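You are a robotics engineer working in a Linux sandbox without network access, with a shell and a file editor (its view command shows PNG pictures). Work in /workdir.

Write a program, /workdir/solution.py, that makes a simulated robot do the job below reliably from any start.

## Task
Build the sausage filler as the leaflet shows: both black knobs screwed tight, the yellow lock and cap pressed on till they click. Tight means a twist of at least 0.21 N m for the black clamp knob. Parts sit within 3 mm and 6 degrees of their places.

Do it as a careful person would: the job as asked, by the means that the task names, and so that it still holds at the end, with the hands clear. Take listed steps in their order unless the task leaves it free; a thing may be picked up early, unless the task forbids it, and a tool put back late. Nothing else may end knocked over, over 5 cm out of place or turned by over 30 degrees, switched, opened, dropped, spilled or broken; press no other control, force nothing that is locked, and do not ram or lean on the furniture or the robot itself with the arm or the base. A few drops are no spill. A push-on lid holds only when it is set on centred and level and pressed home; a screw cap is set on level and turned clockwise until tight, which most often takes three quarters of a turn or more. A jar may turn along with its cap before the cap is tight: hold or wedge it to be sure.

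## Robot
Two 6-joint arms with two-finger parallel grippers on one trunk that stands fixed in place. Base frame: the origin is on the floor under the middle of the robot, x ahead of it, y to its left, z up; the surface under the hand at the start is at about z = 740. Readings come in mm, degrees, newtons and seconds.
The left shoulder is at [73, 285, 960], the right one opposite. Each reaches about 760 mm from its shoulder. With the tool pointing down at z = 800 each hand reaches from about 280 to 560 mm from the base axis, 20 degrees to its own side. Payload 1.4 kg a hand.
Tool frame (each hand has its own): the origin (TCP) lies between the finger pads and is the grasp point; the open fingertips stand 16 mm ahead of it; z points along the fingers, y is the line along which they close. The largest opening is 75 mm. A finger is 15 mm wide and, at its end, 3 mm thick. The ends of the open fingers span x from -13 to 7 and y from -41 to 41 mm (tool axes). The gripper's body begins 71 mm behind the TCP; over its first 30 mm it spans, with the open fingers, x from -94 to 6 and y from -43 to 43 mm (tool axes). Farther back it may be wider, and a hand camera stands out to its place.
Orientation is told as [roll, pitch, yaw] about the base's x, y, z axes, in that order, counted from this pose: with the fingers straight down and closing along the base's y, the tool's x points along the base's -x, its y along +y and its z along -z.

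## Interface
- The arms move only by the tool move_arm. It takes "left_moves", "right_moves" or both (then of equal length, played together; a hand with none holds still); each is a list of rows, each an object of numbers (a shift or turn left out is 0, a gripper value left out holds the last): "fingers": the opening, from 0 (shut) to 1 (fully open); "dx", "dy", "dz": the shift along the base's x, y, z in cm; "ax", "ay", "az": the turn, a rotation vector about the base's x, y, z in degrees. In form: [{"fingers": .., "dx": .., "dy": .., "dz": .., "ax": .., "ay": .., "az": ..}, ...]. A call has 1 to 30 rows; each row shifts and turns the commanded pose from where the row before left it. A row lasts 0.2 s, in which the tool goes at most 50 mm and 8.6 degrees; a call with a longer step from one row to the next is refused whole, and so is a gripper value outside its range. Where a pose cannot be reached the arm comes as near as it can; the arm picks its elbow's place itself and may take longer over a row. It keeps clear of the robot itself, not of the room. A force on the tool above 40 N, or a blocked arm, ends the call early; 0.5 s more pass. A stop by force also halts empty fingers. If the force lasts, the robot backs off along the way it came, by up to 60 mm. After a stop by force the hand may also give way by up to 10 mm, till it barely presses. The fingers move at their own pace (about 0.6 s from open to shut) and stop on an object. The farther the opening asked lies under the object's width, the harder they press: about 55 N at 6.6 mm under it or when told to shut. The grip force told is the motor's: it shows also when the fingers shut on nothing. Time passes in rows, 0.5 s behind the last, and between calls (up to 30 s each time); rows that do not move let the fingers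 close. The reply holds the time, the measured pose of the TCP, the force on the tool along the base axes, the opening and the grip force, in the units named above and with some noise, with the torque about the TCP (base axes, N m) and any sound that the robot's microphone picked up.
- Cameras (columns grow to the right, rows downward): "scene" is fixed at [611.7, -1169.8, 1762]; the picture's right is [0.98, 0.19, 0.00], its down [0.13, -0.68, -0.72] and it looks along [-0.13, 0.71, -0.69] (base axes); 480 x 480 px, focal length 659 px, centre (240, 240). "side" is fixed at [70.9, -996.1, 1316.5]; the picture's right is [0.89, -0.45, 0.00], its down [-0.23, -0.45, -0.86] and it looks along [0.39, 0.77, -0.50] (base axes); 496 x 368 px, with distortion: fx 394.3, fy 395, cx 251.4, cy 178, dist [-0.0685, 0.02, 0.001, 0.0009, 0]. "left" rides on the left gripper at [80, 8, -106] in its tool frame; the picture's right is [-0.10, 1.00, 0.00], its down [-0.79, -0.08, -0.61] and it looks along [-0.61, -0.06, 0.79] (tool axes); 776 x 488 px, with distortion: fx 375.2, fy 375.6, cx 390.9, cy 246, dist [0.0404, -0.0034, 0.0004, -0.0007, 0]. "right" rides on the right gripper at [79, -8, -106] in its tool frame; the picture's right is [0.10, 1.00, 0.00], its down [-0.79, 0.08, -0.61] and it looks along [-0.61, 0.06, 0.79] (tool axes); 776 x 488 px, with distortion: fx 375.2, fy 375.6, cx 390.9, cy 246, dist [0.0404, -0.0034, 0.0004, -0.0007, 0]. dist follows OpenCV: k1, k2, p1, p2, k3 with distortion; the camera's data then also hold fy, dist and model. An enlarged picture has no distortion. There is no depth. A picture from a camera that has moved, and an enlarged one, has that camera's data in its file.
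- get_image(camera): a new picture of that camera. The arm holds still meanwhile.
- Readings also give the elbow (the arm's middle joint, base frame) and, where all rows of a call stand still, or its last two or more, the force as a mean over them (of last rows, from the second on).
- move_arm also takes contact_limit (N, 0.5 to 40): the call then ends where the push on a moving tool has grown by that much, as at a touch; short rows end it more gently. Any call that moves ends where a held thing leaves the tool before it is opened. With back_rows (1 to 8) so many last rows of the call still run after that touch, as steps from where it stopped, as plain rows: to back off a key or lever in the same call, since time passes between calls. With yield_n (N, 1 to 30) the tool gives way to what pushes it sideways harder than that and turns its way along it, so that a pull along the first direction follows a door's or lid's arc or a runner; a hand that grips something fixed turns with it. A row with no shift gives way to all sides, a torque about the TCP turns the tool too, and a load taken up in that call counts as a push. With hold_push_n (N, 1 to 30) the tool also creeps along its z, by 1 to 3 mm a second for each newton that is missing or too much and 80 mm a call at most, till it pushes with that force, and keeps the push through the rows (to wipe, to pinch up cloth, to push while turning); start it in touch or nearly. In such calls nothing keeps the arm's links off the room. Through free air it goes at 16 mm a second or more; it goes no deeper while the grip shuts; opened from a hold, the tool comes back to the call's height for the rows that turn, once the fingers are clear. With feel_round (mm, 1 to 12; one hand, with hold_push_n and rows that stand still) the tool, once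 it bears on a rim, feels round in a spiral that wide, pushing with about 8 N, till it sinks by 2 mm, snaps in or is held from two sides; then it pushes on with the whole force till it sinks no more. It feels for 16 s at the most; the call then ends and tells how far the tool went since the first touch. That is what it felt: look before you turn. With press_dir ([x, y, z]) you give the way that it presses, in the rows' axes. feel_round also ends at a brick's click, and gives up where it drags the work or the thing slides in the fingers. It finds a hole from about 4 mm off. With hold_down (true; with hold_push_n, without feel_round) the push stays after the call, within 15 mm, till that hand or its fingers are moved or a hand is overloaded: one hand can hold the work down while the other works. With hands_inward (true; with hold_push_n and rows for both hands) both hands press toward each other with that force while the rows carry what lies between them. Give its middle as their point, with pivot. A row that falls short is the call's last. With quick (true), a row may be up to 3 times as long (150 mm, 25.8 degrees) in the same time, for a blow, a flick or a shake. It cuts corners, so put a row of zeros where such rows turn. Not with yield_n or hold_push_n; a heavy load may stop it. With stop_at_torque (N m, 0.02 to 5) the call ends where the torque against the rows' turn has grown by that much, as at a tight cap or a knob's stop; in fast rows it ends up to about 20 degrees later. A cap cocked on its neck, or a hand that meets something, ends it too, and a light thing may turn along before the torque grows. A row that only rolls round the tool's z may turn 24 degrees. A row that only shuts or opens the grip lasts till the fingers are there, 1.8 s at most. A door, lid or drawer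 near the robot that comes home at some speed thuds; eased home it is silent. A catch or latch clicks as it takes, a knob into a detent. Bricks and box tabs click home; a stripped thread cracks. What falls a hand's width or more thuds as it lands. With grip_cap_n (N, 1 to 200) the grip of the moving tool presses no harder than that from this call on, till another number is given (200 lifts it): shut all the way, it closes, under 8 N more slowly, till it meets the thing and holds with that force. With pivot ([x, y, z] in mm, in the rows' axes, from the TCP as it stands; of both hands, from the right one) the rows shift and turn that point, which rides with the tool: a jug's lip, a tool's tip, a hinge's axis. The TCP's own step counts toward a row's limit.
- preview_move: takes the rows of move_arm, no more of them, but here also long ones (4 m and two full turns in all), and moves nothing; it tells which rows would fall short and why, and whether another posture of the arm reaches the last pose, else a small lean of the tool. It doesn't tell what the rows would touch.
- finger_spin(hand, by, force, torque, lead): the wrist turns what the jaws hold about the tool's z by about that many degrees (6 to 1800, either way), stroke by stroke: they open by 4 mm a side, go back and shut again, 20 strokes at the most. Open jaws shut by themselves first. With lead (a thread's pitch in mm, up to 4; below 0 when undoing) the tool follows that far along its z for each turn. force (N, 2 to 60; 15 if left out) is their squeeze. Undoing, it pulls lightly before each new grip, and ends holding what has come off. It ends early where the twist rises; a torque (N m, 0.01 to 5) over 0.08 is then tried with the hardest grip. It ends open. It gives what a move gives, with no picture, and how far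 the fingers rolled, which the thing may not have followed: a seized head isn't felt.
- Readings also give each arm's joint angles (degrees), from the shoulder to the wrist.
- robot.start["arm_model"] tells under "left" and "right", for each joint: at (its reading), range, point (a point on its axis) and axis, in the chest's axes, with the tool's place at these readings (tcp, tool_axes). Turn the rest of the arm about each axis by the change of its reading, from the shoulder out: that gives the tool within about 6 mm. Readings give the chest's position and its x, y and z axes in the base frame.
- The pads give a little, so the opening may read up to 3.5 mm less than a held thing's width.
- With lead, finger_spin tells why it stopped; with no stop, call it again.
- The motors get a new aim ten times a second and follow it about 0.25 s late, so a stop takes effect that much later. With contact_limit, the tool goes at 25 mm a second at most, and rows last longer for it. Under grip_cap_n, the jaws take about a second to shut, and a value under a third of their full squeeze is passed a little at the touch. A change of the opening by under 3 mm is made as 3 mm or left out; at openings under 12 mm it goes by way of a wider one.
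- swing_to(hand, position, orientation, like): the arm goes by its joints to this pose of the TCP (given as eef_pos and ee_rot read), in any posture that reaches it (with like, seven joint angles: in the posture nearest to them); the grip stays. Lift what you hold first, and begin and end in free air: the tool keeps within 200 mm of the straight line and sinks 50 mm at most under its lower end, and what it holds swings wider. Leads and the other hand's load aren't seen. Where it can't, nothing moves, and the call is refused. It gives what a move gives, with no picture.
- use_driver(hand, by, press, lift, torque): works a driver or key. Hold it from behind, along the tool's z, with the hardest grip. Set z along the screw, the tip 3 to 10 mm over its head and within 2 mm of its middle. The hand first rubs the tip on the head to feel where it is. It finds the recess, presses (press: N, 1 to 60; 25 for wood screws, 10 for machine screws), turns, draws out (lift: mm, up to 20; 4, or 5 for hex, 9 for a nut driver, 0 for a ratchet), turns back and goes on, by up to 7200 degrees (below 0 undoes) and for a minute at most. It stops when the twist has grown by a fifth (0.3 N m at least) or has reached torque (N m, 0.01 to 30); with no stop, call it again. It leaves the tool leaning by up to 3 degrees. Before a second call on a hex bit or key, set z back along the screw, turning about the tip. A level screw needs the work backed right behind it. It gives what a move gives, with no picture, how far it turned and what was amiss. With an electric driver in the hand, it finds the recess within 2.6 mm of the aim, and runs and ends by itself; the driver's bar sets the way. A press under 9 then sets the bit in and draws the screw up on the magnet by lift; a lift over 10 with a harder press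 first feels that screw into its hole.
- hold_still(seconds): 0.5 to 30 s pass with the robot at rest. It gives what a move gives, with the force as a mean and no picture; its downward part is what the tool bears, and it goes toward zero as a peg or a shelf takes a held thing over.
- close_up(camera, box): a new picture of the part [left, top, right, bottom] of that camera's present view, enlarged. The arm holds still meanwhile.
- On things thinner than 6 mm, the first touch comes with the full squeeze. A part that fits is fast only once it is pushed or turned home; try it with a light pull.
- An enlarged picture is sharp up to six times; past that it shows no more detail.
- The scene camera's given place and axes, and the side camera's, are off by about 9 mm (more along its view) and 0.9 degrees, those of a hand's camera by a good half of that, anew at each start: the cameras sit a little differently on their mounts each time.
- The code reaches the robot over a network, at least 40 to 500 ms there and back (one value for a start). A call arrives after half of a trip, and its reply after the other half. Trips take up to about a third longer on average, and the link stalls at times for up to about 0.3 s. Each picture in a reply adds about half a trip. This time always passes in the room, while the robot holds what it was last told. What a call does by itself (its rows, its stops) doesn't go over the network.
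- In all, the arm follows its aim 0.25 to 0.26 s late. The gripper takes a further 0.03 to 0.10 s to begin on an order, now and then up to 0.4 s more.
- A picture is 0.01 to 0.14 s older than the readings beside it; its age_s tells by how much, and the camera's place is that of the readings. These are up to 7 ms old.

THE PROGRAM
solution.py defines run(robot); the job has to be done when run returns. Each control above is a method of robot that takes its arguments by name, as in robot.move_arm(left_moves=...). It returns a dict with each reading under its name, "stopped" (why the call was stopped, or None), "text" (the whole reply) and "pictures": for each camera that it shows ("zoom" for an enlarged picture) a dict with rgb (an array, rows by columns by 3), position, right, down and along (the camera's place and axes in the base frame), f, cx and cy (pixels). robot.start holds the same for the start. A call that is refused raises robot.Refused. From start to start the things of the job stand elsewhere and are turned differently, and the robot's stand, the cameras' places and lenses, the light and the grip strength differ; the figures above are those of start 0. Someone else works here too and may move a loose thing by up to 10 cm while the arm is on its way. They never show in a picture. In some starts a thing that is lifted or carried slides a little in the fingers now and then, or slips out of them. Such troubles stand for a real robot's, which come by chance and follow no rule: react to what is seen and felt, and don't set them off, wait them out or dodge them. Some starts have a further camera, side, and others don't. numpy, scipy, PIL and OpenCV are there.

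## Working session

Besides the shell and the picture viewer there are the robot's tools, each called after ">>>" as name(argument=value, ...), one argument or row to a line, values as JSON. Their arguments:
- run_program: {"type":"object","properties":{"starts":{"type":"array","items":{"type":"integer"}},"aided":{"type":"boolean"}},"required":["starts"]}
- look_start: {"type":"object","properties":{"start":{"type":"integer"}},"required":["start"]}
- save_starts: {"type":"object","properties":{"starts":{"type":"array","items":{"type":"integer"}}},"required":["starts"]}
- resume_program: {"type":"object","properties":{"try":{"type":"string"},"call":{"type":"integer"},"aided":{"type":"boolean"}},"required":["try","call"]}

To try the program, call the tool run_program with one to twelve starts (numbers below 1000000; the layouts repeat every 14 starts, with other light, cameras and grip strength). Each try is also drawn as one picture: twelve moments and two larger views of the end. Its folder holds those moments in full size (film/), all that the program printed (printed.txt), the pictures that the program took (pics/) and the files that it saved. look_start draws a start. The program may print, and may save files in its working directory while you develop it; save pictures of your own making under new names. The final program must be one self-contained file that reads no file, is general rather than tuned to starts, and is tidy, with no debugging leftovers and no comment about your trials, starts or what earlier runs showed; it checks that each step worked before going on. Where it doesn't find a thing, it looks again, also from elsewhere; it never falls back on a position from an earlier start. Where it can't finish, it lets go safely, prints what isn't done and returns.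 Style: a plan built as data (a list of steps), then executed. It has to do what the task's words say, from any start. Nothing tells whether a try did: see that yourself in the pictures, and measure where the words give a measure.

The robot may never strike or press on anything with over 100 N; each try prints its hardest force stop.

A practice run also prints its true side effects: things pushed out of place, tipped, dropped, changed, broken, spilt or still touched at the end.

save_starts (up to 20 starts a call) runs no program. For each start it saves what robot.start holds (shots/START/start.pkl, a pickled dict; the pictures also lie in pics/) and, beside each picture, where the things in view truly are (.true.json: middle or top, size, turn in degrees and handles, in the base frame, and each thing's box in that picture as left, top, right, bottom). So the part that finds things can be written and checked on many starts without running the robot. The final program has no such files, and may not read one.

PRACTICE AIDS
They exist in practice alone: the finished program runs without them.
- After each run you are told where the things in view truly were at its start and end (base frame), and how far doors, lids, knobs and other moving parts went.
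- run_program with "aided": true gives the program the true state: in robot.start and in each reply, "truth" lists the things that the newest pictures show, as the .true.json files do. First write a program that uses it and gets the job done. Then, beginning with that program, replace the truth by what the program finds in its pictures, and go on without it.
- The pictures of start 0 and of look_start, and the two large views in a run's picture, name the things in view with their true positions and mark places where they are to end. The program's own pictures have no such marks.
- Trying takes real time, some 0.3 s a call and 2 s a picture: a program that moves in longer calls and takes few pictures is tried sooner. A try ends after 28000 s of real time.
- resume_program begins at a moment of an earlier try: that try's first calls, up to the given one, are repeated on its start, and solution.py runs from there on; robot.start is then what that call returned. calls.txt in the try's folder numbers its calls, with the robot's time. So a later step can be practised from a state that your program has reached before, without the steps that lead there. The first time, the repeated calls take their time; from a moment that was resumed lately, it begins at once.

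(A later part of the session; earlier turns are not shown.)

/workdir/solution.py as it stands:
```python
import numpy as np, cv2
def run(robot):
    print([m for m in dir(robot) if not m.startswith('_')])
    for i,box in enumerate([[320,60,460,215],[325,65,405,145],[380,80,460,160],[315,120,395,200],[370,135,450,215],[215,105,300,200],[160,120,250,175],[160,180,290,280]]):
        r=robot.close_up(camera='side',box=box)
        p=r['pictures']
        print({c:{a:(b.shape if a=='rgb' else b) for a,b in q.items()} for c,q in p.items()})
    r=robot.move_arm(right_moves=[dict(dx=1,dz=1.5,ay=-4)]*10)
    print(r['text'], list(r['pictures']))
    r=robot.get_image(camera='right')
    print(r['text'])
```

>>> run_program(
  starts=[0],
  aided=true,
)

```text
start 0: the program ran to its end; ended at 5 s after 10 calls; force stops 0; side effects: none; picture: runs/003_start0/film.png
truly, at the start (base frame, mm): sausage filler base middle [525.0, -126.0, 841.0], turned -24.0 degrees; filling nozzle middle [523.0, 26.0, 753.0], turned -100.0 degrees; blue sealing ring middle [420.0, 264.0, 756.0], turned -80.0 degrees; filler barrel middle [641.0, 125.0, 795.0], turned 160.0 degrees; piston middle [631.0, 299.0, 829.0], turned 65.0 degrees; red bridge middle [580.0, -393.0, 761.0], turned -79.0 degrees; nylon washer middle [453.0, -368.0, 742.0], turned 61.0 degrees; nylon washer middle [318.0, -423.0, 742.0], turned 117.0 degrees; hand wheel middle [402.0, -561.0, 747.0], turned 2.0 degrees; yellow nozzle lock middle [297.0, -84.0, 746.0], turned 175.0 degrees; black clamp knob middle [373.0, -207.0, 748.0], turned 1.0 degrees; black clamp knob middle [638.0, -260.0, 748.0], turned -173.0 degrees; yellow spindle cap middle [344.0, -153.0, 748.0], turned -119.0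 degrees; washer rest middle [390.0, -290.0, 747.0], turned -90.0 degrees; nozzle rest middle [430.0, 70.0, 748.0], turned -90.0 degrees; lock rest middle [390.0, 160.0, 746.0], turned -90.0 degrees
truly, at the end (base frame, mm): sausage filler base middle [525.0, -126.0, 841.0], turned -24.0 degrees; filling nozzle middle [523.0, 26.0, 753.0], turned -100.0 degrees; blue sealing ring middle [420.0, 264.0, 756.0], turned -80.0 degrees; filler barrel middle [641.0, 125.0, 795.0], turned 160.0 degrees; piston middle [631.0, 299.0, 829.0], turned 65.0 degrees; red bridge middle [580.0, -393.0, 761.0], turned -79.0 degrees; nylon washer middle [453.0, -368.0, 742.0], turned 61.0 degrees; nylon washer middle [318.0, -423.0, 742.0], turned 117.0 degrees; hand wheel middle [402.0, -561.0, 747.0], turned 2.0 degrees; yellow nozzle lock middle [297.0, -84.0, 746.0], turned 175.0 degrees; black clamp knob middle [373.0, -207.0, 748.0], turned 1.0 degrees; black clamp knob middle [638.0, -260.0, 748.0], turned -173.0 degrees; yellow spindle cap middle [344.0, -153.0, 748.0], turned -119.0 degrees; nozzle rest middle [430.0, 70.0, 748.0], turned -90.0 degrees; lock rest middle [390.0, 160.0, 746.0], turned -90.0 degrees; seal board middle [420.0, 264.0, 747.0], turned -80.0 degrees
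-0.2288, -0.4491, -0.8637]), 'along': array([ 0.392 ,  0.7696, -0.504 ]), 'f': 1782.4, 'cx': -271.2, 'cy': 518.0, 'age_s': 0.042, 'rgb': (369, 496, 3)}}
{'zoom': {'position': array([  70.9, -996.1, 1316.5]), 'right': array([ 0.8911, -0.4539,  0.    ]), 'down': array([-0.2288, -0.4491, -0.8637]), 'along': array([ 0.392 ,  0.7696, -0.504 ]), 'f': 1773.1, 'cx': -522.2, 'cy': 450.1, 'age_s': 0.038, 'rgb': (369, 496, 3)}}
{'zoom': {'position': array([  70.9, -996.1, 1316.5]), 'right': array([ 0.8911, -0.4539,  0.    ]), 'down': array([-0.2288, -0.4491, -0.8637]), 'along': array([ 0.392 ,  0.7696, -0.504 ]), 'f': 1803.2, 'cx': -229.3, 'cy': 267.6, 'age_s': 0.035, 'rgb': (369, 496, 3)}}
{'zoom': {'position': array([  70.9, -996.1, 1316.5]), 'right': array([ 0.8911, -0.4539,  0.    ]), 'down': array([-0.2288, -0.4491, -0.8637]), 'along': array([ 0.392 ,  0.7696, -0.504 ]), 'f': 1789.9, 'cx': -480.8, 'cy': 198.6, 'age_s': 0.041, 'rgb': (369, 496, 3)}}
{'zoom': {'position': array([  70.9, -996.1, 1316.5]), 'right': array([ 0.8911, -0.4539,  0.    ]), 'down': array([-0.2288, -0.4491, -0.8637]), 'along': array([ 0.392 ,  0.7696, -0.504 ]), 'f': 1529.7, 'cx': 224.2, 'cy': 283.7, 'age_s': 0.037, 'rgb': (369, 496, 3)}}
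{'zoom': {'position': array([  70.9, -996.1, 1316.5]), 'right': array([ 0.8911, -0.4539,  0.    ]), 'down': array([-0.2288, -0.4491, -0.8637]), 'along': array([ 0.392 ,  0.7696, -0.504 ]), 'f': 2157.8, 'cx': 503.4, 'cy': 351.9, 'age_s': 0.033, 'rgb': (369, 496, 3)}}
{'zoom': {'position': array([  70.9, -996.1, 1316.5]), 'right': array([ 0.8911, -0.4539,  0.    ]), 'down': array([-0.2288, -0.4491, -0.8637]), 'along': array([ 0.392 ,  0.7696, -0.504 ]), 'f': 1445.3, 'cx': 345.8, 'cy': -7.3, 'age_s': 0.039, 'rgb': (369, 496, 3)}}
clock: 4.5
left_eef_pos: [272.6, 14.9, 980.2]
left_ee_rot: [-0.2, -0.9, -0.9]
left_force: [-0.1, -0.2, -0.6]
left_ft_torque: [0.03, -0.01, 0.01]
left_gripper_width: 75.1
left_grasp_force: 0.1
left_joint angles: [48.3, 24.5, 0.0, 74.5, 80.2, 90.5, 47.4]
left_elbow: [145.9, 203.0, 1200.1]
right_eef_pos: [393.0, -260.2, 1115.2]
right_ee_rot: [1.2, -37.1, -0.4]
right_force: [0.1, 0.4, -3.1]
right_ft_torque: [0.07, 0.1, -0.02]
right_gripper_width: 75.1
right_grasp_force: 0.1
right_joint angles: [7.8, -4.5, 0.0, 82.3, 65.3, 93.8, 6.5]
right_elbow: [59.0, -299.9, 1223.0]
right joints allow a turn about the tool's z of: [110.0, -130.0]
chest position: [0.3, 0.0, 960.0]
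chest axes: [[1.0, 0.0, 0.0], [0.0, 1.0, 0.0], [0.0, 0.0, 1.0]] []
taken
```

```bash
cd /workdir; ls -R runs/003_start0 | head -60; cat runs/003_start0/calls.txt; head -c 600 runs/003_start0/printed.txt; cat > mont.py <<'E'
import sys
from PIL import Image
def mont(files,out,cols=2,scale=1.0,crop=None):
    ims=[Image.open(f).convert('RGB') for f in files]
    if crop: ims=[i.crop(crop) for i in ims]
    ims=[i.resize((int(i.width*scale),int(i.height*scale)),Image.LANCZOS) for i in ims]
    w=max(i.width for i in ims);h=max(i.height for i in ims)
    rows=(len(ims)+cols-1)//cols
    W=Image.new('RGB',(w*cols,h*rows))
    for k,i in enumerate(ims): W.paste(i,((k%cols)*w,(k//cols)*h))
    W.save(out)
if __name__=='__main__':
    mont(sys.argv[3:],'/tmp/m.png',int(sys.argv[1]),float(sys.argv[2]))
E
python3 mont.py 3 1 runs/003_start0/pics/*zoom.png
```

```text
runs/003_start0:
calls.txt
film
film.png
pics
printed.txt
solution.py

runs/003_start0/film:
00_0s.png
01_0s.png
02_0s.png
03_0s.png
04_0s.png
05_0s.png
06_5s.png
07_5s.png
08_5s.png
09_5s.png
10_5s.png
11_5s.png

runs/003_start0/pics:
000_left.json
000_left.png
000_right.json
000_right.png
000_scene.json
000_scene.png
000_side.json
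000_side.png
001_zoom.json
001_zoom.png
002_zoom.json
002_zoom.png
003_zoom.json
003_zoom.png
004_zoom.json
004_zoom.png
005_zoom.json
005_zoom.png
006_zoom.json
006_zoom.png
007_zoom.json
007_zoom.png
008_zoom.json
008_zoom.png
010_right.json
010_right.png
1 0.1 s close_up
2 0.4 s close_up
3 0.6 s close_up
4 0.8 s close_up
5 1.1 s close_up
6 1.3 s close_up
7 1.5 s close_up
8 1.8 s close_up
9 4.5 s move_arm
10 4.7 s get_image
['Refused', 'start']
{'zoom': {'position': array([  70.9, -996.1, 1316.5]), 'right': array([ 0.8911, -0.4539,  0.    ]), 'down': array([-0.2288, -0.4491, -0.8637]), 'along': array([ 0.392 ,  0.7696, -0.504 ]), 'f': 919.1, 'cx': -80.9, 'cy': 281.4, 'age_s': 0.036, 'rgb': (369, 496, 3)}}
{'zoom': {'position': array([  70.9, -996.1, 1316.5]), 'right': array([ 0.8911, -0.4539,  0.    ]), 'down': array([-0.2288, -0.4491, -0.8637]), 'along': array([ 0.392 ,  0.7696, -0.504 ]), 'f': 1782.4, 'cx': -271.2, 'cy': 518.0, 'age_s': 0.042, 'rgb': (369, 496, 3)}}
{'zoom': {'position': array([  70.9, -996.1, 
```

View /tmp/m.png

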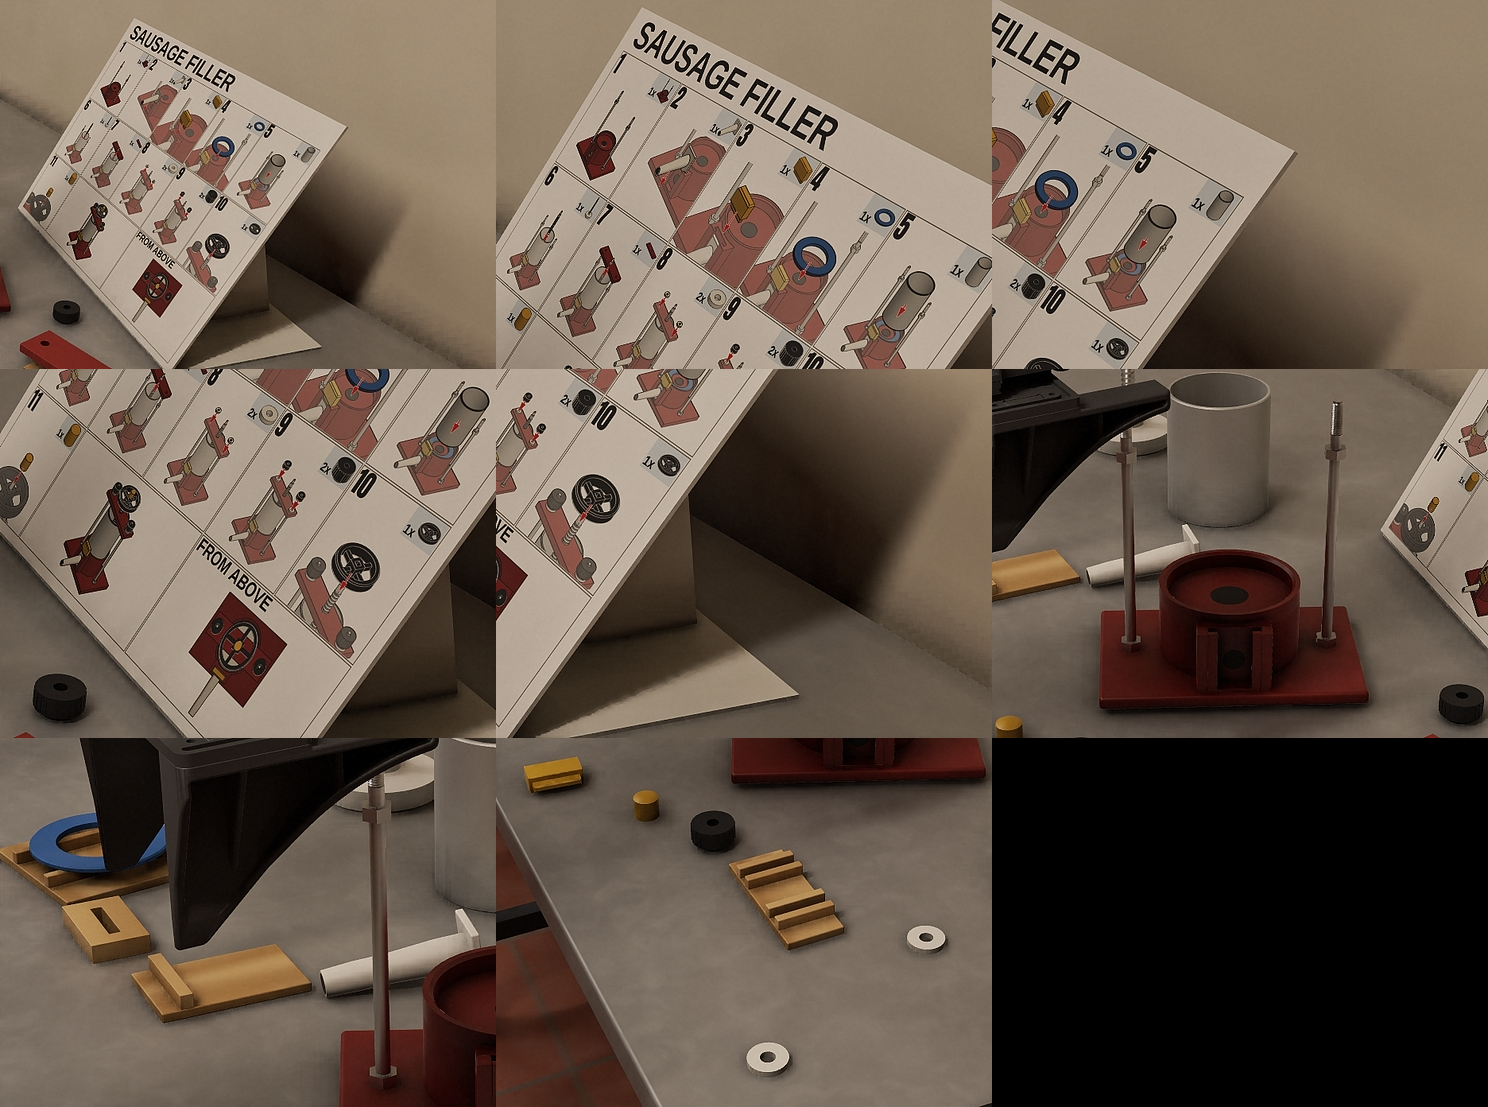

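View /workdir/runs/003_start0/pics/010_right.png

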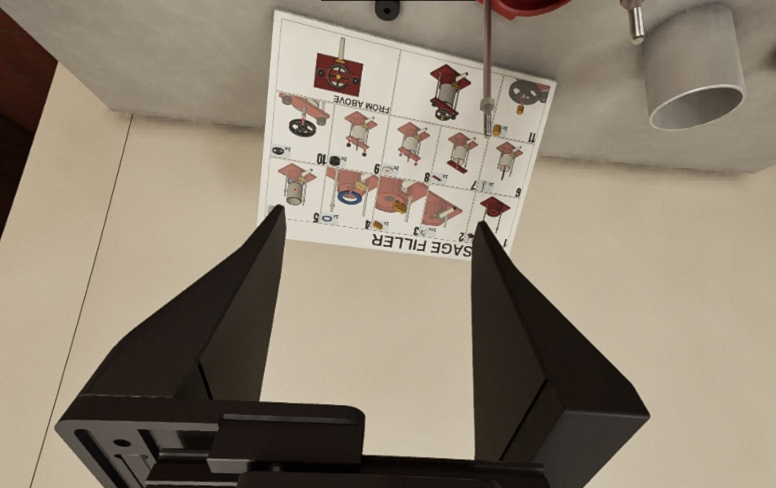

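```bash
mkdir -p /workdir/dev; cd /workdir; cat > dev/lib0.py <<'E'
import numpy as np, cv2, pickle, json, time
from scipy.spatial.transform import Rotation as Rot
np.set_printoptions(precision=2, suppress=True, linewidth=160)
R0=np.diag([-1.,1,-1])
def rpy2R(a): return Rot.from_euler('xyz',a,degrees=True).as_matrix()@R0
def R2rpy(R): return Rot.from_matrix(R@R0).as_euler('xyz',degrees=True)
def rv(v): return Rot.from_rotvec(np.asarray(v,float),degrees=True).as_matrix()
def lg(R): return Rot.from_matrix(R).as_rotvec(degrees=True)
class Dev:
    def __init__(s,robot):
        s.r=robot; s.last=robot.start; s.log=[]
        s.cmd={h:s.pose(h) for h in('left','right')}
    def pose(s,h): return np.array(s.last[h+'_eef_pos'],float), rpy2R(s.last[h+'_ee_rot'])
    def q(s,h): return np.array(s.last[h+'_joint angles'],float)
    def call(s,name,**k):
        r=getattr(s.r,name)(**k)
        if 'left_eef_pos' in r: s.last=r
        return r
    def show(s,h,tag=''):
        L=s.last
        print(tag,'t',L['clock'],'p',L[h+'_eef_pos'],'r',L[h+'_ee_rot'],'F',L[h+'_force'],'T',L[h+'_ft_torque'],'w',L[h+'_gripper_width'],L[h+'_grasp_force'],'q',L[h+'_joint angles'],L['stopped'] or '')
        ex=[l for l in L['text'].split('\n') if not l.startswith(('clock','left_','right_','chest','left joints','right joints'))]
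        if ex: print('    ',ex)
    def go(s,h,p=None,R=None,f=None,step=30,astep=7,hold=0,**k):
        p0,Ra=s.cmd[h]
        p=p0 if p is None else np.array(p,float); R=Ra if R is None else R
        d=p-p0; a=lg(R@Ra.T)
        n=int(max(1,np.ceil(np.linalg.norm(d)/step),np.ceil(np.linalg.norm(a)/astep)))
        row=dict(dx=d[0]/n/10,dy=d[1]/n/10,dz=d[2]/n/10,ax=a[0]/n,ay=a[1]/n,az=a[2]/n)
        row={a:float(b) for a,b in row.items()}
        if f is not None: row['fingers']=f
        rows=[row]*n+[{}]*hold
        for i in range(0,len(rows),30):
            r=s.call('move_arm',**{h+'_moves':rows[i:i+30]},**k)
            if r['stopped']: break
        s.cmd[h]=(p,R)
        if r['stopped']: s.cmd[h]=s.pose(h)
        return r
    def fine(s,h,p,R,n=2):
        for i in range(n):
            pm,Rm=s.pose(h); pc,Rc=s.cmd[h]
            s.go(h,pc+np.array(p)-pm,R@Rm.T@Rc)
    def zoom(s,cam,u,v,z):
        W,H={'scene':(480,480),'side':(496,368)}.get(cam,(776,488))
        w,h=W/z/2,H/z/2
        u=min(max(u,w),W-w); v=min(max(v,h),H-h)
        return s.r.close_up(camera=cam,box=[float(u-w),float(v-h),float(u+w),float(v+h)])['pictures']['zoom']
CAM={'left':np.array([80.,8,-106]),'right':np.array([79.,-8,-106])}
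CAX={'left':np.array([[-.10,1,0],[-.79,-.08,-.61],[-.61,-.06,.79]]),'right':np.array([[.10,1,0],[-.79,.08,-.61],[-.61,.06,.79]])}
def pix(h,pose,X):
    p,R=pose; c=CAX[h]@(R.T@(np.array(X)-p)-CAM[h]); return 390.9+375.2*c[0]/c[2],246+375.6*c[1]/c[2]
E
cat > dev/e1.py <<'E'
def run(robot):
    d=Dev(robot); h='right'
    d.go(h,[480,-300,1020],rpy2R([0,-40,0])); d.show(h)
    robot.get_image(camera=h)
    for (u,v) in [(350,60),(480,60),(330,170),(430,170),(520,170),(330,270),(430,270),(520,270)]:
        d.zoom(h,u,v,3.2)
    print(robot.preview_move(right_moves=[dict(dx=30),dict(dz=-10,ay=40)])['text'])
    r=d.call('swing_to',hand=h,position=[380,-300,950],orientation=[0,0,0]); d.show(h,'swing')
    d.call('hold_still',seconds=2); d.show(h,'hold')
    for ax in ['dz','dx','dy']:
        for sg in (1,-1,-1,1):
            for i in range(4):
                d.call('move_arm',right_moves=[{ax:0.3*sg}]); L=d.last; print(ax,sg,L['right_eef_pos'],L['right_ee_rot'],L['right_joint angles'],L['right_force'])
E
cat dev/lib0.py dev/e1.py > solution.py
```

```text
(no output)
```

>>> run_program(
  starts=[0],
)

```text
start 0: the program ran to its end; ended at 50 s after 61 calls; force stops 0; side effects: none; picture: runs/004_start0/film.png
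truly, at the start (base frame, mm): sausage filler base middle [525.0, -126.0, 841.0], turned -24.0 degrees; filling nozzle middle [523.0, 26.0, 753.0], turned -100.0 degrees; blue sealing ring middle [420.0, 264.0, 756.0], turned -80.0 degrees; filler barrel middle [641.0, 125.0, 795.0], turned 160.0 degrees; piston middle [631.0, 299.0, 829.0], turned 65.0 degrees; red bridge middle [580.0, -393.0, 761.0], turned -79.0 degrees; nylon washer middle [453.0, -368.0, 742.0], turned 61.0 degrees; nylon washer middle [318.0, -423.0, 742.0], turned 117.0 degrees; hand wheel middle [402.0, -561.0, 747.0], turned 2.0 degrees; yellow nozzle lock middle [297.0, -84.0, 746.0], turned 175.0 degrees; black clamp knob middle [373.0, -207.0, 748.0], turned 1.0 degrees; black clamp knob middle [638.0, -260.0, 748.0], turned -173.0 degrees; yellow spindle cap middle [344.0, -153.0, 748.0], turned -119.0 degrees; washer rest middle [390.0, -290.0, 747.0], turned -90.0 degrees; nozzle rest middle [430.0, 70.0, 748.0], turned -90.0 degrees; lock rest middle [390.0, 160.0, 746.0], turned -90.0 degrees
truly, at the end (base frame, mm): sausage filler base middle [525.0, -126.0, 841.0], turned -24.0 degrees; filling nozzle middle [523.0, 26.0, 753.0], turned -100.0 degrees; blue sealing ring middle [420.0, 264.0, 756.0], turned -80.0 degrees; filler barrel middle [641.0, 125.0, 795.0], turned 160.0 degrees; piston middle [631.0, 299.0, 829.0], turned 65.0 degrees; red bridge middle [580.0, -393.0, 761.0], turned -79.0 degrees; nylon washer middle [453.0, -368.0, 742.0], turned 61.0 degrees; nylon washer middle [318.0, -423.0, 742.0], turned 117.0 degrees; hand wheel middle [402.0, -561.0, 747.0], turned 2.0 degrees; yellow nozzle lock middle [297.0, -84.0, 746.0], turned 175.0 degrees; black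 clamp knob middle [373.0, -207.0, 748.0], turned 1.0 degrees; black clamp knob middle [638.0, -260.0, 748.0], turned -173.0 degrees; yellow spindle cap middle [344.0, -153.0, 748.0], turned -119.0 degrees; washer rest middle [390.0, -290.0, 747.0], turned -90.0 degrees; nozzle rest middle [430.0, 70.0, 748.0], turned -90.0 degrees; lock rest middle [390.0, 160.0, 746.0], turned -90.0 degrees
-0.2, 0.9, -0.3] [0.2, 21.0, 0.0, 87.5, 72.4, 90.2, 0.5] [7.4, 0.8, 1.9]
dx -1 [375.3, -299.1, 946.3] [-0.2, 0.9, -0.3] [0.2, 20.4, 0.0, 88.3, 72.2, 90.2, 0.5] [8.3, 0.3, 2.1]
dx -1 [372.2, -298.8, 946.2] [-0.2, 0.8, -0.3] [0.3, 19.5, 0.0, 89.4, 71.9, 90.2, 0.5] [7.4, 1.0, 1.3]
dx -1 [369.3, -299.0, 946.6] [-0.2, 0.8, -0.3] [0.3, 18.9, 0.0, 90.2, 71.7, 90.2, 0.5] [7.4, 1.2, 1.4]
dx 1 [369.3, -299.0, 946.6] [-0.2, 0.8, -0.3] [0.2, 18.9, 0.0, 90.2, 71.7, 90.2, 0.5] [2.2, 0.1, -0.4]
dx 1 [369.5, -299.1, 946.8] [-0.2, 0.8, -0.3] [0.2, 19.0, 0.0, 90.1, 71.7, 90.2, 0.5] [-4.3, 1.2, -3.1]
dx 1 [373.5, -299.1, 949.7] [-0.2, -0.1, -0.3] [0.2, 19.0, 0.0, 89.2, 71.7, 90.2, 0.5] [-6.5, 1.0, -2.2]
dx 1 [377.1, -298.9, 951.3] [-0.2, -0.6, -0.3] [0.2, 19.3, 0.0, 88.4, 71.8, 90.2, 0.5] [-7.8, 0.6, -2.7]
dy 1 [377.3, -297.8, 951.1] [-0.2, -0.5, -0.1] [0.4, 19.4, 0.0, 88.4, 71.8, 90.2, 0.5] [-5.4, 0.1, -1.4]
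dy 1 [377.5, -297.1, 951.1] [-0.2, -0.5, 0.0] [0.5, 19.4, 0.0, 88.3, 71.8, 90.2, 0.6] [-6.7, -0.9, -2.6]
dy 1 [377.4, -294.6, 951.0] [-0.2, -0.5, 0.1] [1.0, 19.4, 0.0, 88.3, 71.8, 90.2, 0.9] [-6.1, -1.2, -2.5]
dy 1 [377.3, -292.0, 950.7] [-0.2, -0.5, 0.1] [1.4, 19.4, 0.0, 88.3, 71.8, 90.2, 1.3] [-7.2, -1.5, -2.9]
dy -1 [377.4, -292.3, 950.8] [-0.2, -0.6, 0.0] [1.3, 19.4, 0.0, 88.3, 71.8, 90.2, 1.3] [-6.5, 0.1, -2.4]
dy -1 [377.6, -293.7, 951.2] [-0.2, -0.6, -0.2] [1.1, 19.4, 0.0, 88.3, 71.8, 90.2, 1.3] [-7.8, 0.6, -2.8]
dy -1 [377.9, -294.8, 951.1] [-0.2, -0.6, -0.4] [0.9, 19.4, 0.0, 88.2, 71.8, 90.2, 1.2] [-6.4, 1.3, -1.5]
dy -1 [377.9, -297.4, 951.2] [-0.2, -0.6, -0.4] [0.5, 19.5, 0.0, 88.2, 71.8, 90.2, 0.9] [-7.4, 1.6, -2.6]
dy -1 [378.1, -300.5, 951.1] [-0.2, -0.5, -0.4] [0.0, 19.5, 0.0, 88.1, 71.8, 90.2, 0.4] [-5.6, 2.0, -2.7]
dy -1 [378.2, -303.9, 951.2] [-0.2, -0.6, -0.4] [-0.5, 19.5, 0.0, 88.1, 71.8, 90.2, -0.1] [-7.3, 0.8, -2.2]
dy -1 [378.1, -306.8, 951.1] [-0.2, -0.6, -0.4] [-1.0, 19.5, 0.0, 88.1, 71.8, 90.2, -0.6] [-7.1, 1.7, -1.0]
dy -1 [377.7, -309.8, 951.4] [-0.2, -0.3, -0.2] [-1.5, 19.6, 0.0, 87.9, 72.1, 90.2, -1.3] [-7.8, 1.9, -2.7]
dy 1 [377.9, -309.6, 951.5] [-0.2, -0.3, -0.1] [-1.5, 19.7, 0.0, 87.8, 72.2, 90.2, -1.4] [-7.9, -0.1, -2.9]
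dy 1 [377.9, -308.5, 951.4] [-0.2, -0.3, 0.1] [-1.3, 19.7, 0.0, 87.8, 72.2, 90.2, -1.3] [-7.1, 0.1, -2.9]
dy 1 [377.9, -307.6, 951.4] [-0.2, -0.4, 0.2] [-1.1, 19.7, 0.0, 87.8, 72.1, 90.2, -1.3] [-5.9, -0.7, -1.7]
dy 1 [378.2, -303.8, 951.5] [-0.2, -0.4, 0.3] [-0.5, 19.7, 0.0, 87.8, 72.1, 90.2, -0.8] [-4.4, -1.8, -0.6]
```

```bash
cd /workdir; head -32 runs/004_start0/printed.txt | cut -c1-330; python3 - <<'E'
from PIL import Image
import glob
fs=sorted(glob.glob('runs/004_start0/pics/*zoom.png'))
ims=[Image.open(f).rotate(180) for f in fs]
order=[7,6,5,4,3,2,1,0]
W=Image.new('RGB',(776*2,488*3))
for k,i in enumerate([7,6,4,2,1,0]): W.paste(ims[i],((k%2)*776,(k//2)*488))
W.save('/tmp/m.png')
E
```

```text
 t 2.0 p [468.5, -296.8, 1014.1] r [0.4, -37.6, -0.5] F [-6.2, 1.9, -3.8] T [0.01, 0.11, -0.07] w 75.1 0.1 q [0.4, 5.4, 0.0, 96.4, 40.6, 90.1, 0.7] 
right hand would fall short: row 1, 2 (row 1: the arm can't take that pose from this posture; short by 140.0 mm and 0.0 degrees; no clear posture reaches the last pose from here)
swing t 5.4 p [385.1, -298.0, 943.1] r [-0.2, -1.6, -0.1] F [-6.9, 1.9, -3.5] T [0.01, -0.12, -0.03] w 75.1 0.0 q [0.4, 20.2, 0.0, 88.9, 69.3, 90.2, 0.5] 
hold t 8.1 p [377.8, -298.2, 947.2] r [-0.2, 0.2, -0.2] F [-4.1, 1.0, -2.6] T [-0.04, -0.04, -0.03] w 75.1 0.1 q [0.4, 20.2, 0.0, 88.2, 71.8, 90.2, 0.5] 
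dz 1 [377.6, -298.0, 949.3] [-0.2, 0.3, -0.2] [0.4, 20.2, 0.0, 87.7, 72.4, 90.2, 0.5] [-4.0, 0.5, -3.3]
dz 1 [377.2, -298.0, 951.2] [-0.2, 0.4, -0.2] [0.4, 20.2, 0.0, 87.3, 73.0, 90.2, 0.5] [-4.5, 0.6, -4.2]
dz 1 [378.2, -298.4, 955.0] [-0.2, 0.2, -0.2] [0.4, 20.2, 0.0, 86.4, 73.6, 90.2, 0.5] [-3.5, 0.6, -2.9]
dz 1 [378.7, -298.4, 959.1] [-0.2, 0.2, -0.2] [0.3, 20.2, 0.0, 85.5, 74.4, 90.2, 0.5] [-4.9, 1.9, -3.4]
dz -1 [378.5, -298.4, 959.1] [-0.2, 0.2, -0.2] [0.3, 20.2, 0.0, 85.5, 74.5, 90.2, 0.5] [-0.8, 0.2, -0.4]
dz -1 [379.6, -298.2, 958.8] [-0.2, -0.1, -0.2] [0.4, 20.2, 0.0, 85.5, 74.2, 90.2, 0.5] [2.2, 1.0, 2.1]
dz -1 [382.3, -298.4, 957.9] [-0.2, -0.7, -0.2] [0.3, 20.2, 0.0, 85.6, 73.5, 90.2, 0.5] [3.0, 1.0, 3.7]
dz -1 [381.4, -298.4, 954.8] [-0.2, -0.5, -0.2] [0.3, 20.2, 0.0, 86.3, 72.9, 90.2, 0.5] [4.1, 0.7, 2.5]
dz -1 [381.0, -298.4, 951.9] [-0.2, -0.4, -0.2] [0.3, 20.2, 0.0, 87.0, 72.4, 90.2, 0.5] [2.7, 0.9, 2.1]
dz -1 [380.9, -298.4, 948.8] [-0.2, -0.5, -0.2] [0.3, 20.2, 0.0, 87.7, 71.6, 90.2, 0.5] [2.1, -0.1, 1.9]
dz -1 [380.8, -298.5, 945.5] [-0.2, -0.5, -0.2] [0.3, 20.2, 0.0, 88.4, 70.9, 90.2, 0.5] [2.9, 1.2, 1.7]
dz -1 [381.7, -298.4, 943.7] [-0.2, -0.8, -0.2] [0.3, 20.2, 0.0, 88.8, 70.2, 90.2, 0.5] [2.1, 0.2, 2.2]
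dz 1 [381.9, -298.4, 943.7] [-0.2, -0.8, -0.2] [0.3, 20.2, 0.0, 88.8, 70.2, 90.2, 0.5] [0.2, 0.6, -0.2]
dz 1 [380.6, -298.7, 944.1] [-0.2, -0.5, -0.2] [0.3, 20.2, 0.0, 88.8, 70.5, 90.2, 0.5] [-2.8, 1.3, -0.9]
dz 1 [378.1, -298.6, 944.5] [-0.2, 0.1, -0.2] [0.3, 20.2, 0.0, 88.7, 71.1, 90.2, 0.5] [-4.5, 1.4, -1.8]
dz 1 [377.3, -298.6, 946.0] [-0.2, 0.3, -0.2] [0.3, 20.2, 0.0, 88.4, 71.6, 90.2, 0.5] [-5.0, -0.8, -3.4]
dx 1 [380.6, -298.6, 949.7] [-0.2, -0.4, -0.2] [0.3, 20.3, 0.0, 87.5, 71.9, 90.2, 0.5] [-6.3, 0.7, -3.8]
dx 1 [383.6, -298.7, 950.5] [-0.2, -0.6, -0.2] [0.3, 20.7, 0.0, 86.6, 72.1, 90.2, 0.5] [-8.1, 0.1, -2.4]
dx 1 [386.7, -298.7, 951.0] [-0.2, -0.6, -0.2] [0.3, 21.4, 0.0, 85.6, 72.4, 90.2, 0.5] [-8.4, 0.6, -3.5]
dx 1 [389.0, -298.7, 951.8] [-0.2, -0.6, -0.2] [0.3, 21.9, 0.0, 84.7, 72.8, 90.2, 0.5] [-8.2, -0.1, -2.6]
dx -1 [389.1, -298.7, 951.9] [-0.2, -0.6, -0.2] [0.3, 21.9, 0.0, 84.6, 72.8, 90.2, 0.5] [-0.8, 0.6, 0.3]
dx -1 [388.0, -298.8, 951.1] [-0.2, -0.5, -0.2] [0.3, 21.9, 0.0, 84.9, 72.8, 90.2, 0.5] [4.8, 1.3, 2.1]
dx -1 [385.5, -298.9, 949.1] [-0.2, 0.1, -0.3] [0.3, 21.8, 0.0, 85.5, 72.8, 90.2, 0.5] [5.7, 0.3, 2.9]
dx -1 [381.2, -298.8, 945.7] [-0.2, 1.0, -0.3] [0.3, 21.8, 0.0, 86.5, 72.7, 90.2, 0.5] [7.6, 1.5, 0.5]
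dx -1 [378.3, -298.8, 945.9] [-0.2, 0.9, -0.3] [0.2, 21.0, 0.0, 87.5, 72.4, 90.2, 0.5] [7.4, 0.8, 1.9]
dx -1 [375.3, -299.1, 946.3] [-0.2, 0.9, -0.3] [0.2, 20.4, 0.0, 88.3, 72.2, 90.2, 0.5] [8.3, 0.3, 2.1]
dx -1 [372.2, -298.8, 946.2] [-0.2, 0.8, -0.3] [0.3, 19.5, 0.0, 89.4, 71.9, 90.2, 0.5] [7.4, 1.0, 1.3]
dx -1 [369.3, -299.0, 946.6] [-0.2, 0.8, -0.3] [0.3, 18.9, 0.0, 90.2, 71.7, 90.2, 0.5] [7.4, 1.2, 1.4]
```

View /tmp/m.png

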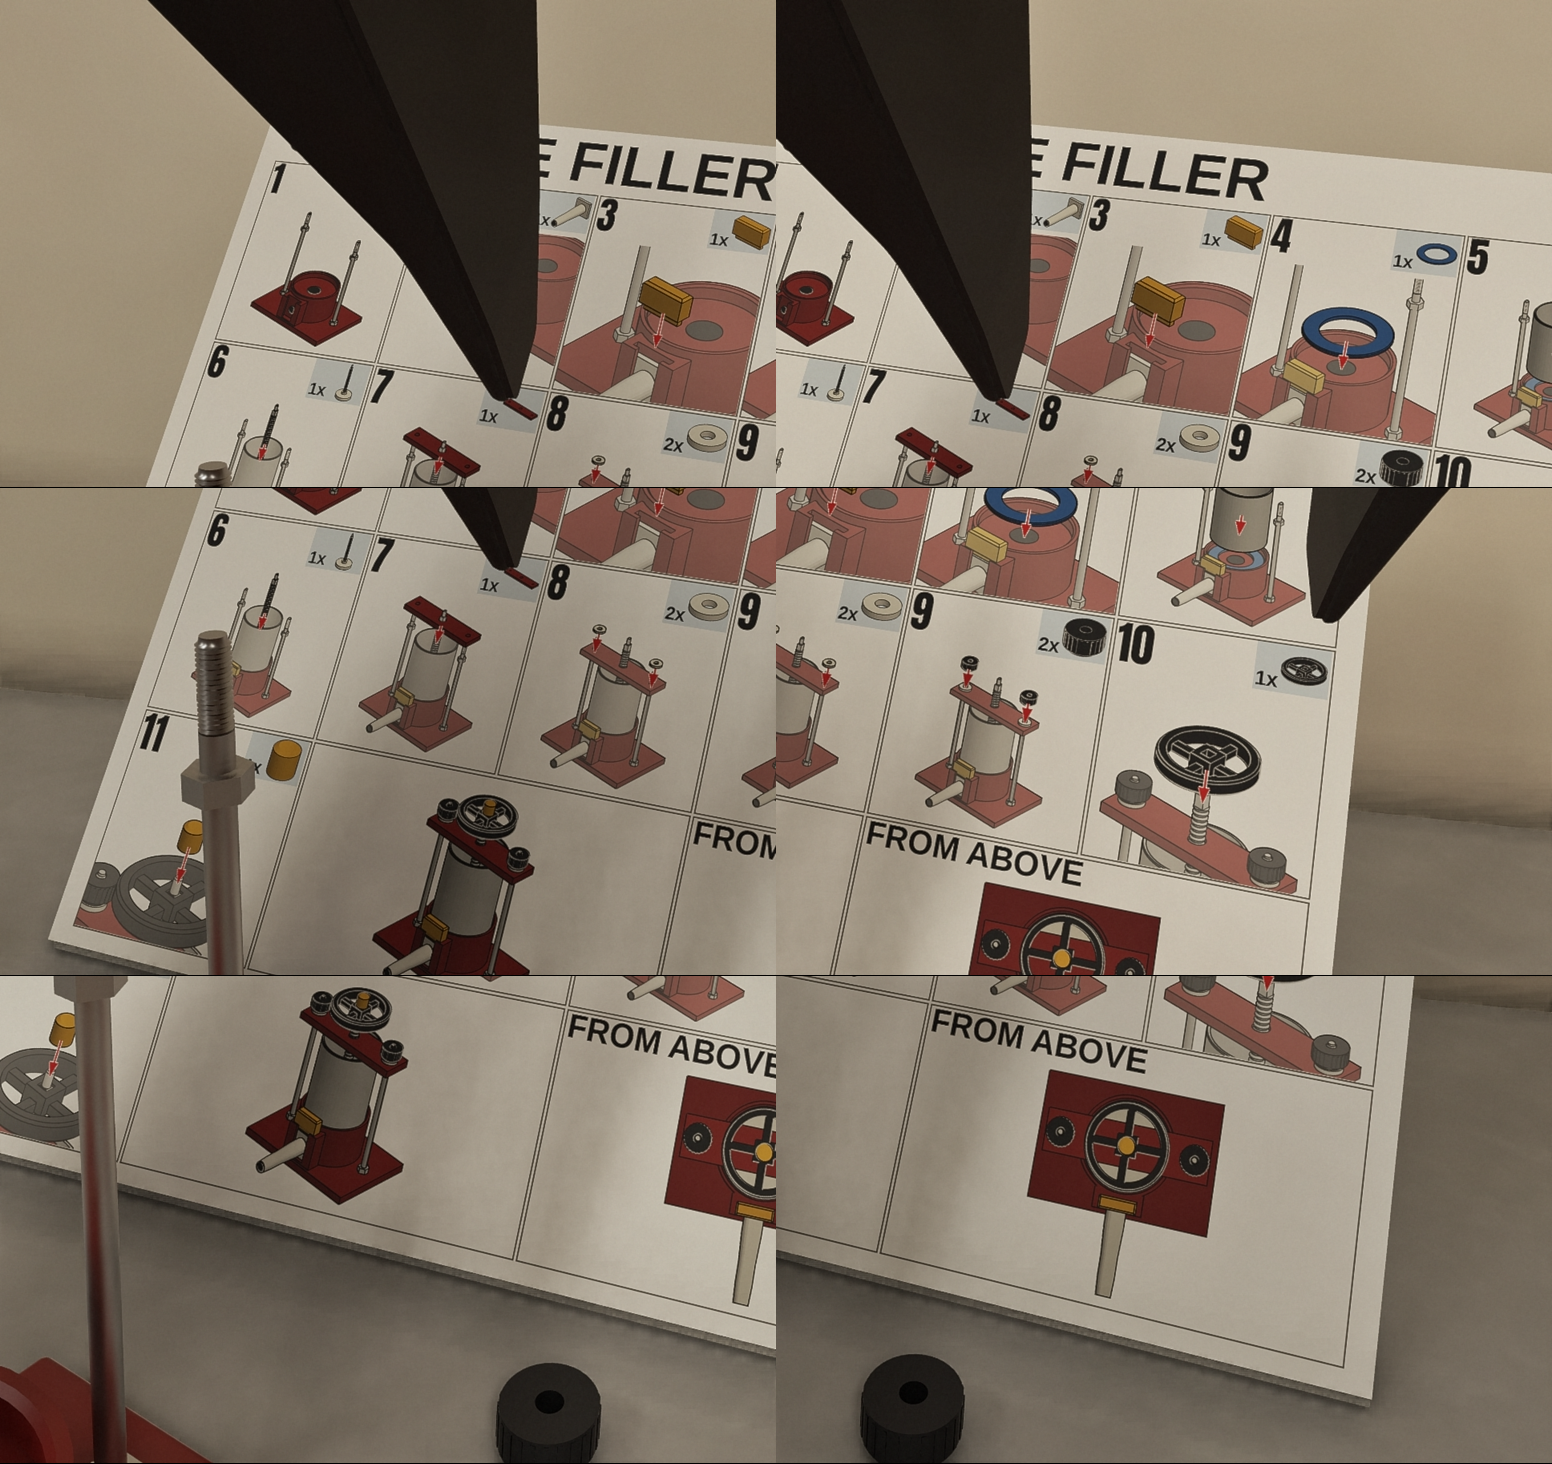

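```bash
cd /workdir; cat >> dev/lib0.py <<'E'
def lookpose(h,X,D,yaw,pitch,v=120):
    R=Rot.from_euler('ZY',[yaw,pitch],degrees=True).as_matrix()@R0
    ray=CAX[h].T@np.array([0,(v-246)/375.,1]); ray/=np.linalg.norm(ray)
    return np.array(X,float)-R@(CAM[h]+D*ray),R
E
cat > dev/e2.py <<'E'
def run(robot):
    d=Dev(robot)
    def shot(h,X,D,yaw,pitch,zs,full=False):
        p,R=lookpose(h,X,D,yaw,pitch)
        up=d.cmd[h][0].copy(); up[2]=max(up[2],1000,p[2]); d.go(h,up)
        q=p.copy(); q[2]=max(p[2],1000); d.go(h,q,R); d.go(h,p,R)
        print(X,p,d.pose(h)[0])
        if full: robot.get_image(camera=h)
        for z in zs:
            if isinstance(z,tuple): u,v=pix(h,d.pose(h),z[0]); z=z[1]
            else: u,v=pix(h,d.pose(h),X)
            d.zoom(h,u,v,z)
    d.go('left',[280,250,1000])
    h='right'
    shot(h,[297,-84,746],210,30,0,[3])
    shot(h,[297,-84,746],210,90,0,[3])
    shot(h,[358,-180,748],210,30,0,[3])
    shot(h,[402,-561,747],220,0,0,[2])
    shot(h,[453,-368,742],210,0,0,[3])
    shot(h,[580,-393,761],300,0,-10,[1.5])
    shot(h,[503,-176,790],260,66,0,[3.5,([525,-126,800],1.5)],True)
    shot(h,[503,-176,780],230,66,-40,[3.5,([525,-126,820],1.5)],True)
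    shot(h,[503,-176,790],330,0,0,[4,([525,-126,820],1.8)],True)
    d.go(h,[d.cmd[h][0][0],d.cmd[h][0][1],1050]); d.go(h,[300,-300,1050],rpy2R([0,0,0]))
    h='left'
    shot(h,[523,26,753],300,-30,0,[3])
    shot(h,[420,264,756],230,0,0,[2])
    shot(h,[631,299,900],230,0,-40,[3.5,([631,299,760],2.5)],True)
    shot(h,[641,125,800],380,-10,-10,[2.5])
E
cat dev/lib0.py dev/e2.py > solution.py
```

```text
(no output)
```

>>> run_program(
  starts=[0],
)

```text
start 0: the program ran to its end; ended at 76 s after 63 calls; force stops 0; side effects: none; picture: runs/005_start0/film.png
truly, at the start (base frame, mm): sausage filler base middle [525.0, -126.0, 841.0], turned -24.0 degrees; filling nozzle middle [523.0, 26.0, 753.0], turned -100.0 degrees; blue sealing ring middle [420.0, 264.0, 756.0], turned -80.0 degrees; filler barrel middle [641.0, 125.0, 795.0], turned 160.0 degrees; piston middle [631.0, 299.0, 829.0], turned 65.0 degrees; red bridge middle [580.0, -393.0, 761.0], turned -79.0 degrees; nylon washer middle [453.0, -368.0, 742.0], turned 61.0 degrees; nylon washer middle [318.0, -423.0, 742.0], turned 117.0 degrees; hand wheel middle [402.0, -561.0, 747.0], turned 2.0 degrees; yellow nozzle lock middle [297.0, -84.0, 746.0], turned 175.0 degrees; black clamp knob middle [373.0, -207.0, 748.0], turned 1.0 degrees; black clamp knob middle [638.0, -260.0, 748.0], turned -173.0 degrees; yellow spindle cap middle [344.0, -153.0, 748.0], turned -119.0 degrees; washer rest middle [390.0, -290.0, 747.0], turned -90.0 degrees; nozzle rest middle [430.0, 70.0, 748.0], turned -90.0 degrees; lock rest middle [390.0, 160.0, 746.0], turned -90.0 degrees
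truly, at the end (base frame, mm): sausage filler base middle [525.0, -126.0, 841.0], turned -24.0 degrees; filling nozzle middle [523.0, 26.0, 753.0], turned -100.0 degrees; blue sealing ring middle [420.0, 264.0, 756.0], turned -80.0 degrees; filler barrel middle [641.0, 125.0, 795.0], turned 160.0 degrees; piston middle [631.0, 299.0, 829.0], turned 65.0 degrees; red bridge middle [580.0, -393.0, 761.0], turned -79.0 degrees; nylon washer middle [453.0, -368.0, 742.0], turned 61.0 degrees; nylon washer middle [318.0, -423.0, 742.0], turned 117.0 degrees; hand wheel middle [402.0, -561.0, 747.0], turned 2.0 degrees; yellow nozzle lock middle [297.0, -84.0, 746.0], turned 175.0 degrees; black clamp knob middle [373.0, -207.0, 748.0], turned 1.0 degrees; black clamp knob middle [638.0, -260.0, 748.0], turned -173.0 degrees; yellow spindle cap middle [344.0, -153.0, 748.0], turned -119.0 degrees; washer rest middle [390.0, -290.0, 747.0], turned -90.0 degrees; seal board middle [420.0, 264.0, 747.0], turned -80.0 degrees; lock rest middle [390.0, 160.0, 746.0], turned -90.0 degrees
[297, -84, 746] [305.23 -77.63 838.34] [306.3 -74.4 847.1]
[297, -84, 746] [295.6  -73.69 838.34] [293.3 -73.8 843.7]
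[358, -180, 748] [ 366.23 -173.63  840.34] [ 364.3 -172.   847.9]
[402, -561, 747] [ 409.04 -559.92  848.78] [ 390.3 -440.   854.9]
[453, -368, 742] [ 463.31 -366.6   834.34] [ 427.6 -312.3  838.6]
[580, -393, 761] [ 530.37 -394.43  932.33] [ 489.7 -338.4  917.5]
[503, -176, 790] [ 500.7  -181.59  929.56] [ 474.6 -245.4  914.9]
[503, -176, 780] [ 474.39 -238.36  867.63] [ 451.4 -303.6  867.3]
[503, -176, 790] [ 474.06 -178.38  995.68] [ 451.7 -242.2  996.9]
[523, 26, 753] [508.02  36.3  930.34] [384.7 150.  925.4]
[420, 264, 756] [424.77 263.23 867.23] [303.6 374.  871.8]
[631, 299, 900] [563.16 298.23 988.27] [443.7 410.7 982.1]
[641, 125, 800] [ 555.48  144.09 1041.37] [ 442.7  250.4 1042.6]
```

```bash
cd /workdir; python3 - <<'E'
s=open('dev/lib0.py').read()
s=s.replace("""        p0,Ra=s.cmd[h]
""","""        p0,Ra=s.cmd[h]
        pm,Rm=s.pose(h)
        if np.linalg.norm(pm-p0)>18 or np.linalg.norm(lg(Rm@Ra.T))>5:
            print('resync',h,pm-p0); p0,Ra=pm,Rm
""")
open('dev/lib0.py','w').write(s)
s=open('dev/e2.py').read()
s=s.replace("q[2]=max(p[2],1000); d.go(h,q,R); d.go(h,p,R)","q[2]=max(p[2],1000); d.go(h,q,R); d.go(h,p,R); d.fine(h,p,R,1)")
open('dev/e2.py','w').write(s)
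E
cat dev/lib0.py dev/e2.py > solution.py; cat runs/005_start0/calls.txt | head -20
```

```text
1 2.2 s move_arm
2 3.1 s move_arm
3 5.2 s move_arm
4 7.2 s move_arm
5 7.4 s close_up
6 9.3 s move_arm
7 11.8 s move_arm
8 13.6 s move_arm
9 13.8 s close_up
10 15.7 s move_arm
11 18.3 s move_arm
12 20.1 s move_arm
13 20.3 s close_up
14 22.2 s move_arm
15 24.9 s move_arm
16 26.8 s move_arm
17 26.9 s close_up
18 28.9 s move_arm
19 30.5 s move_arm
20 32.4 s move_arm
```

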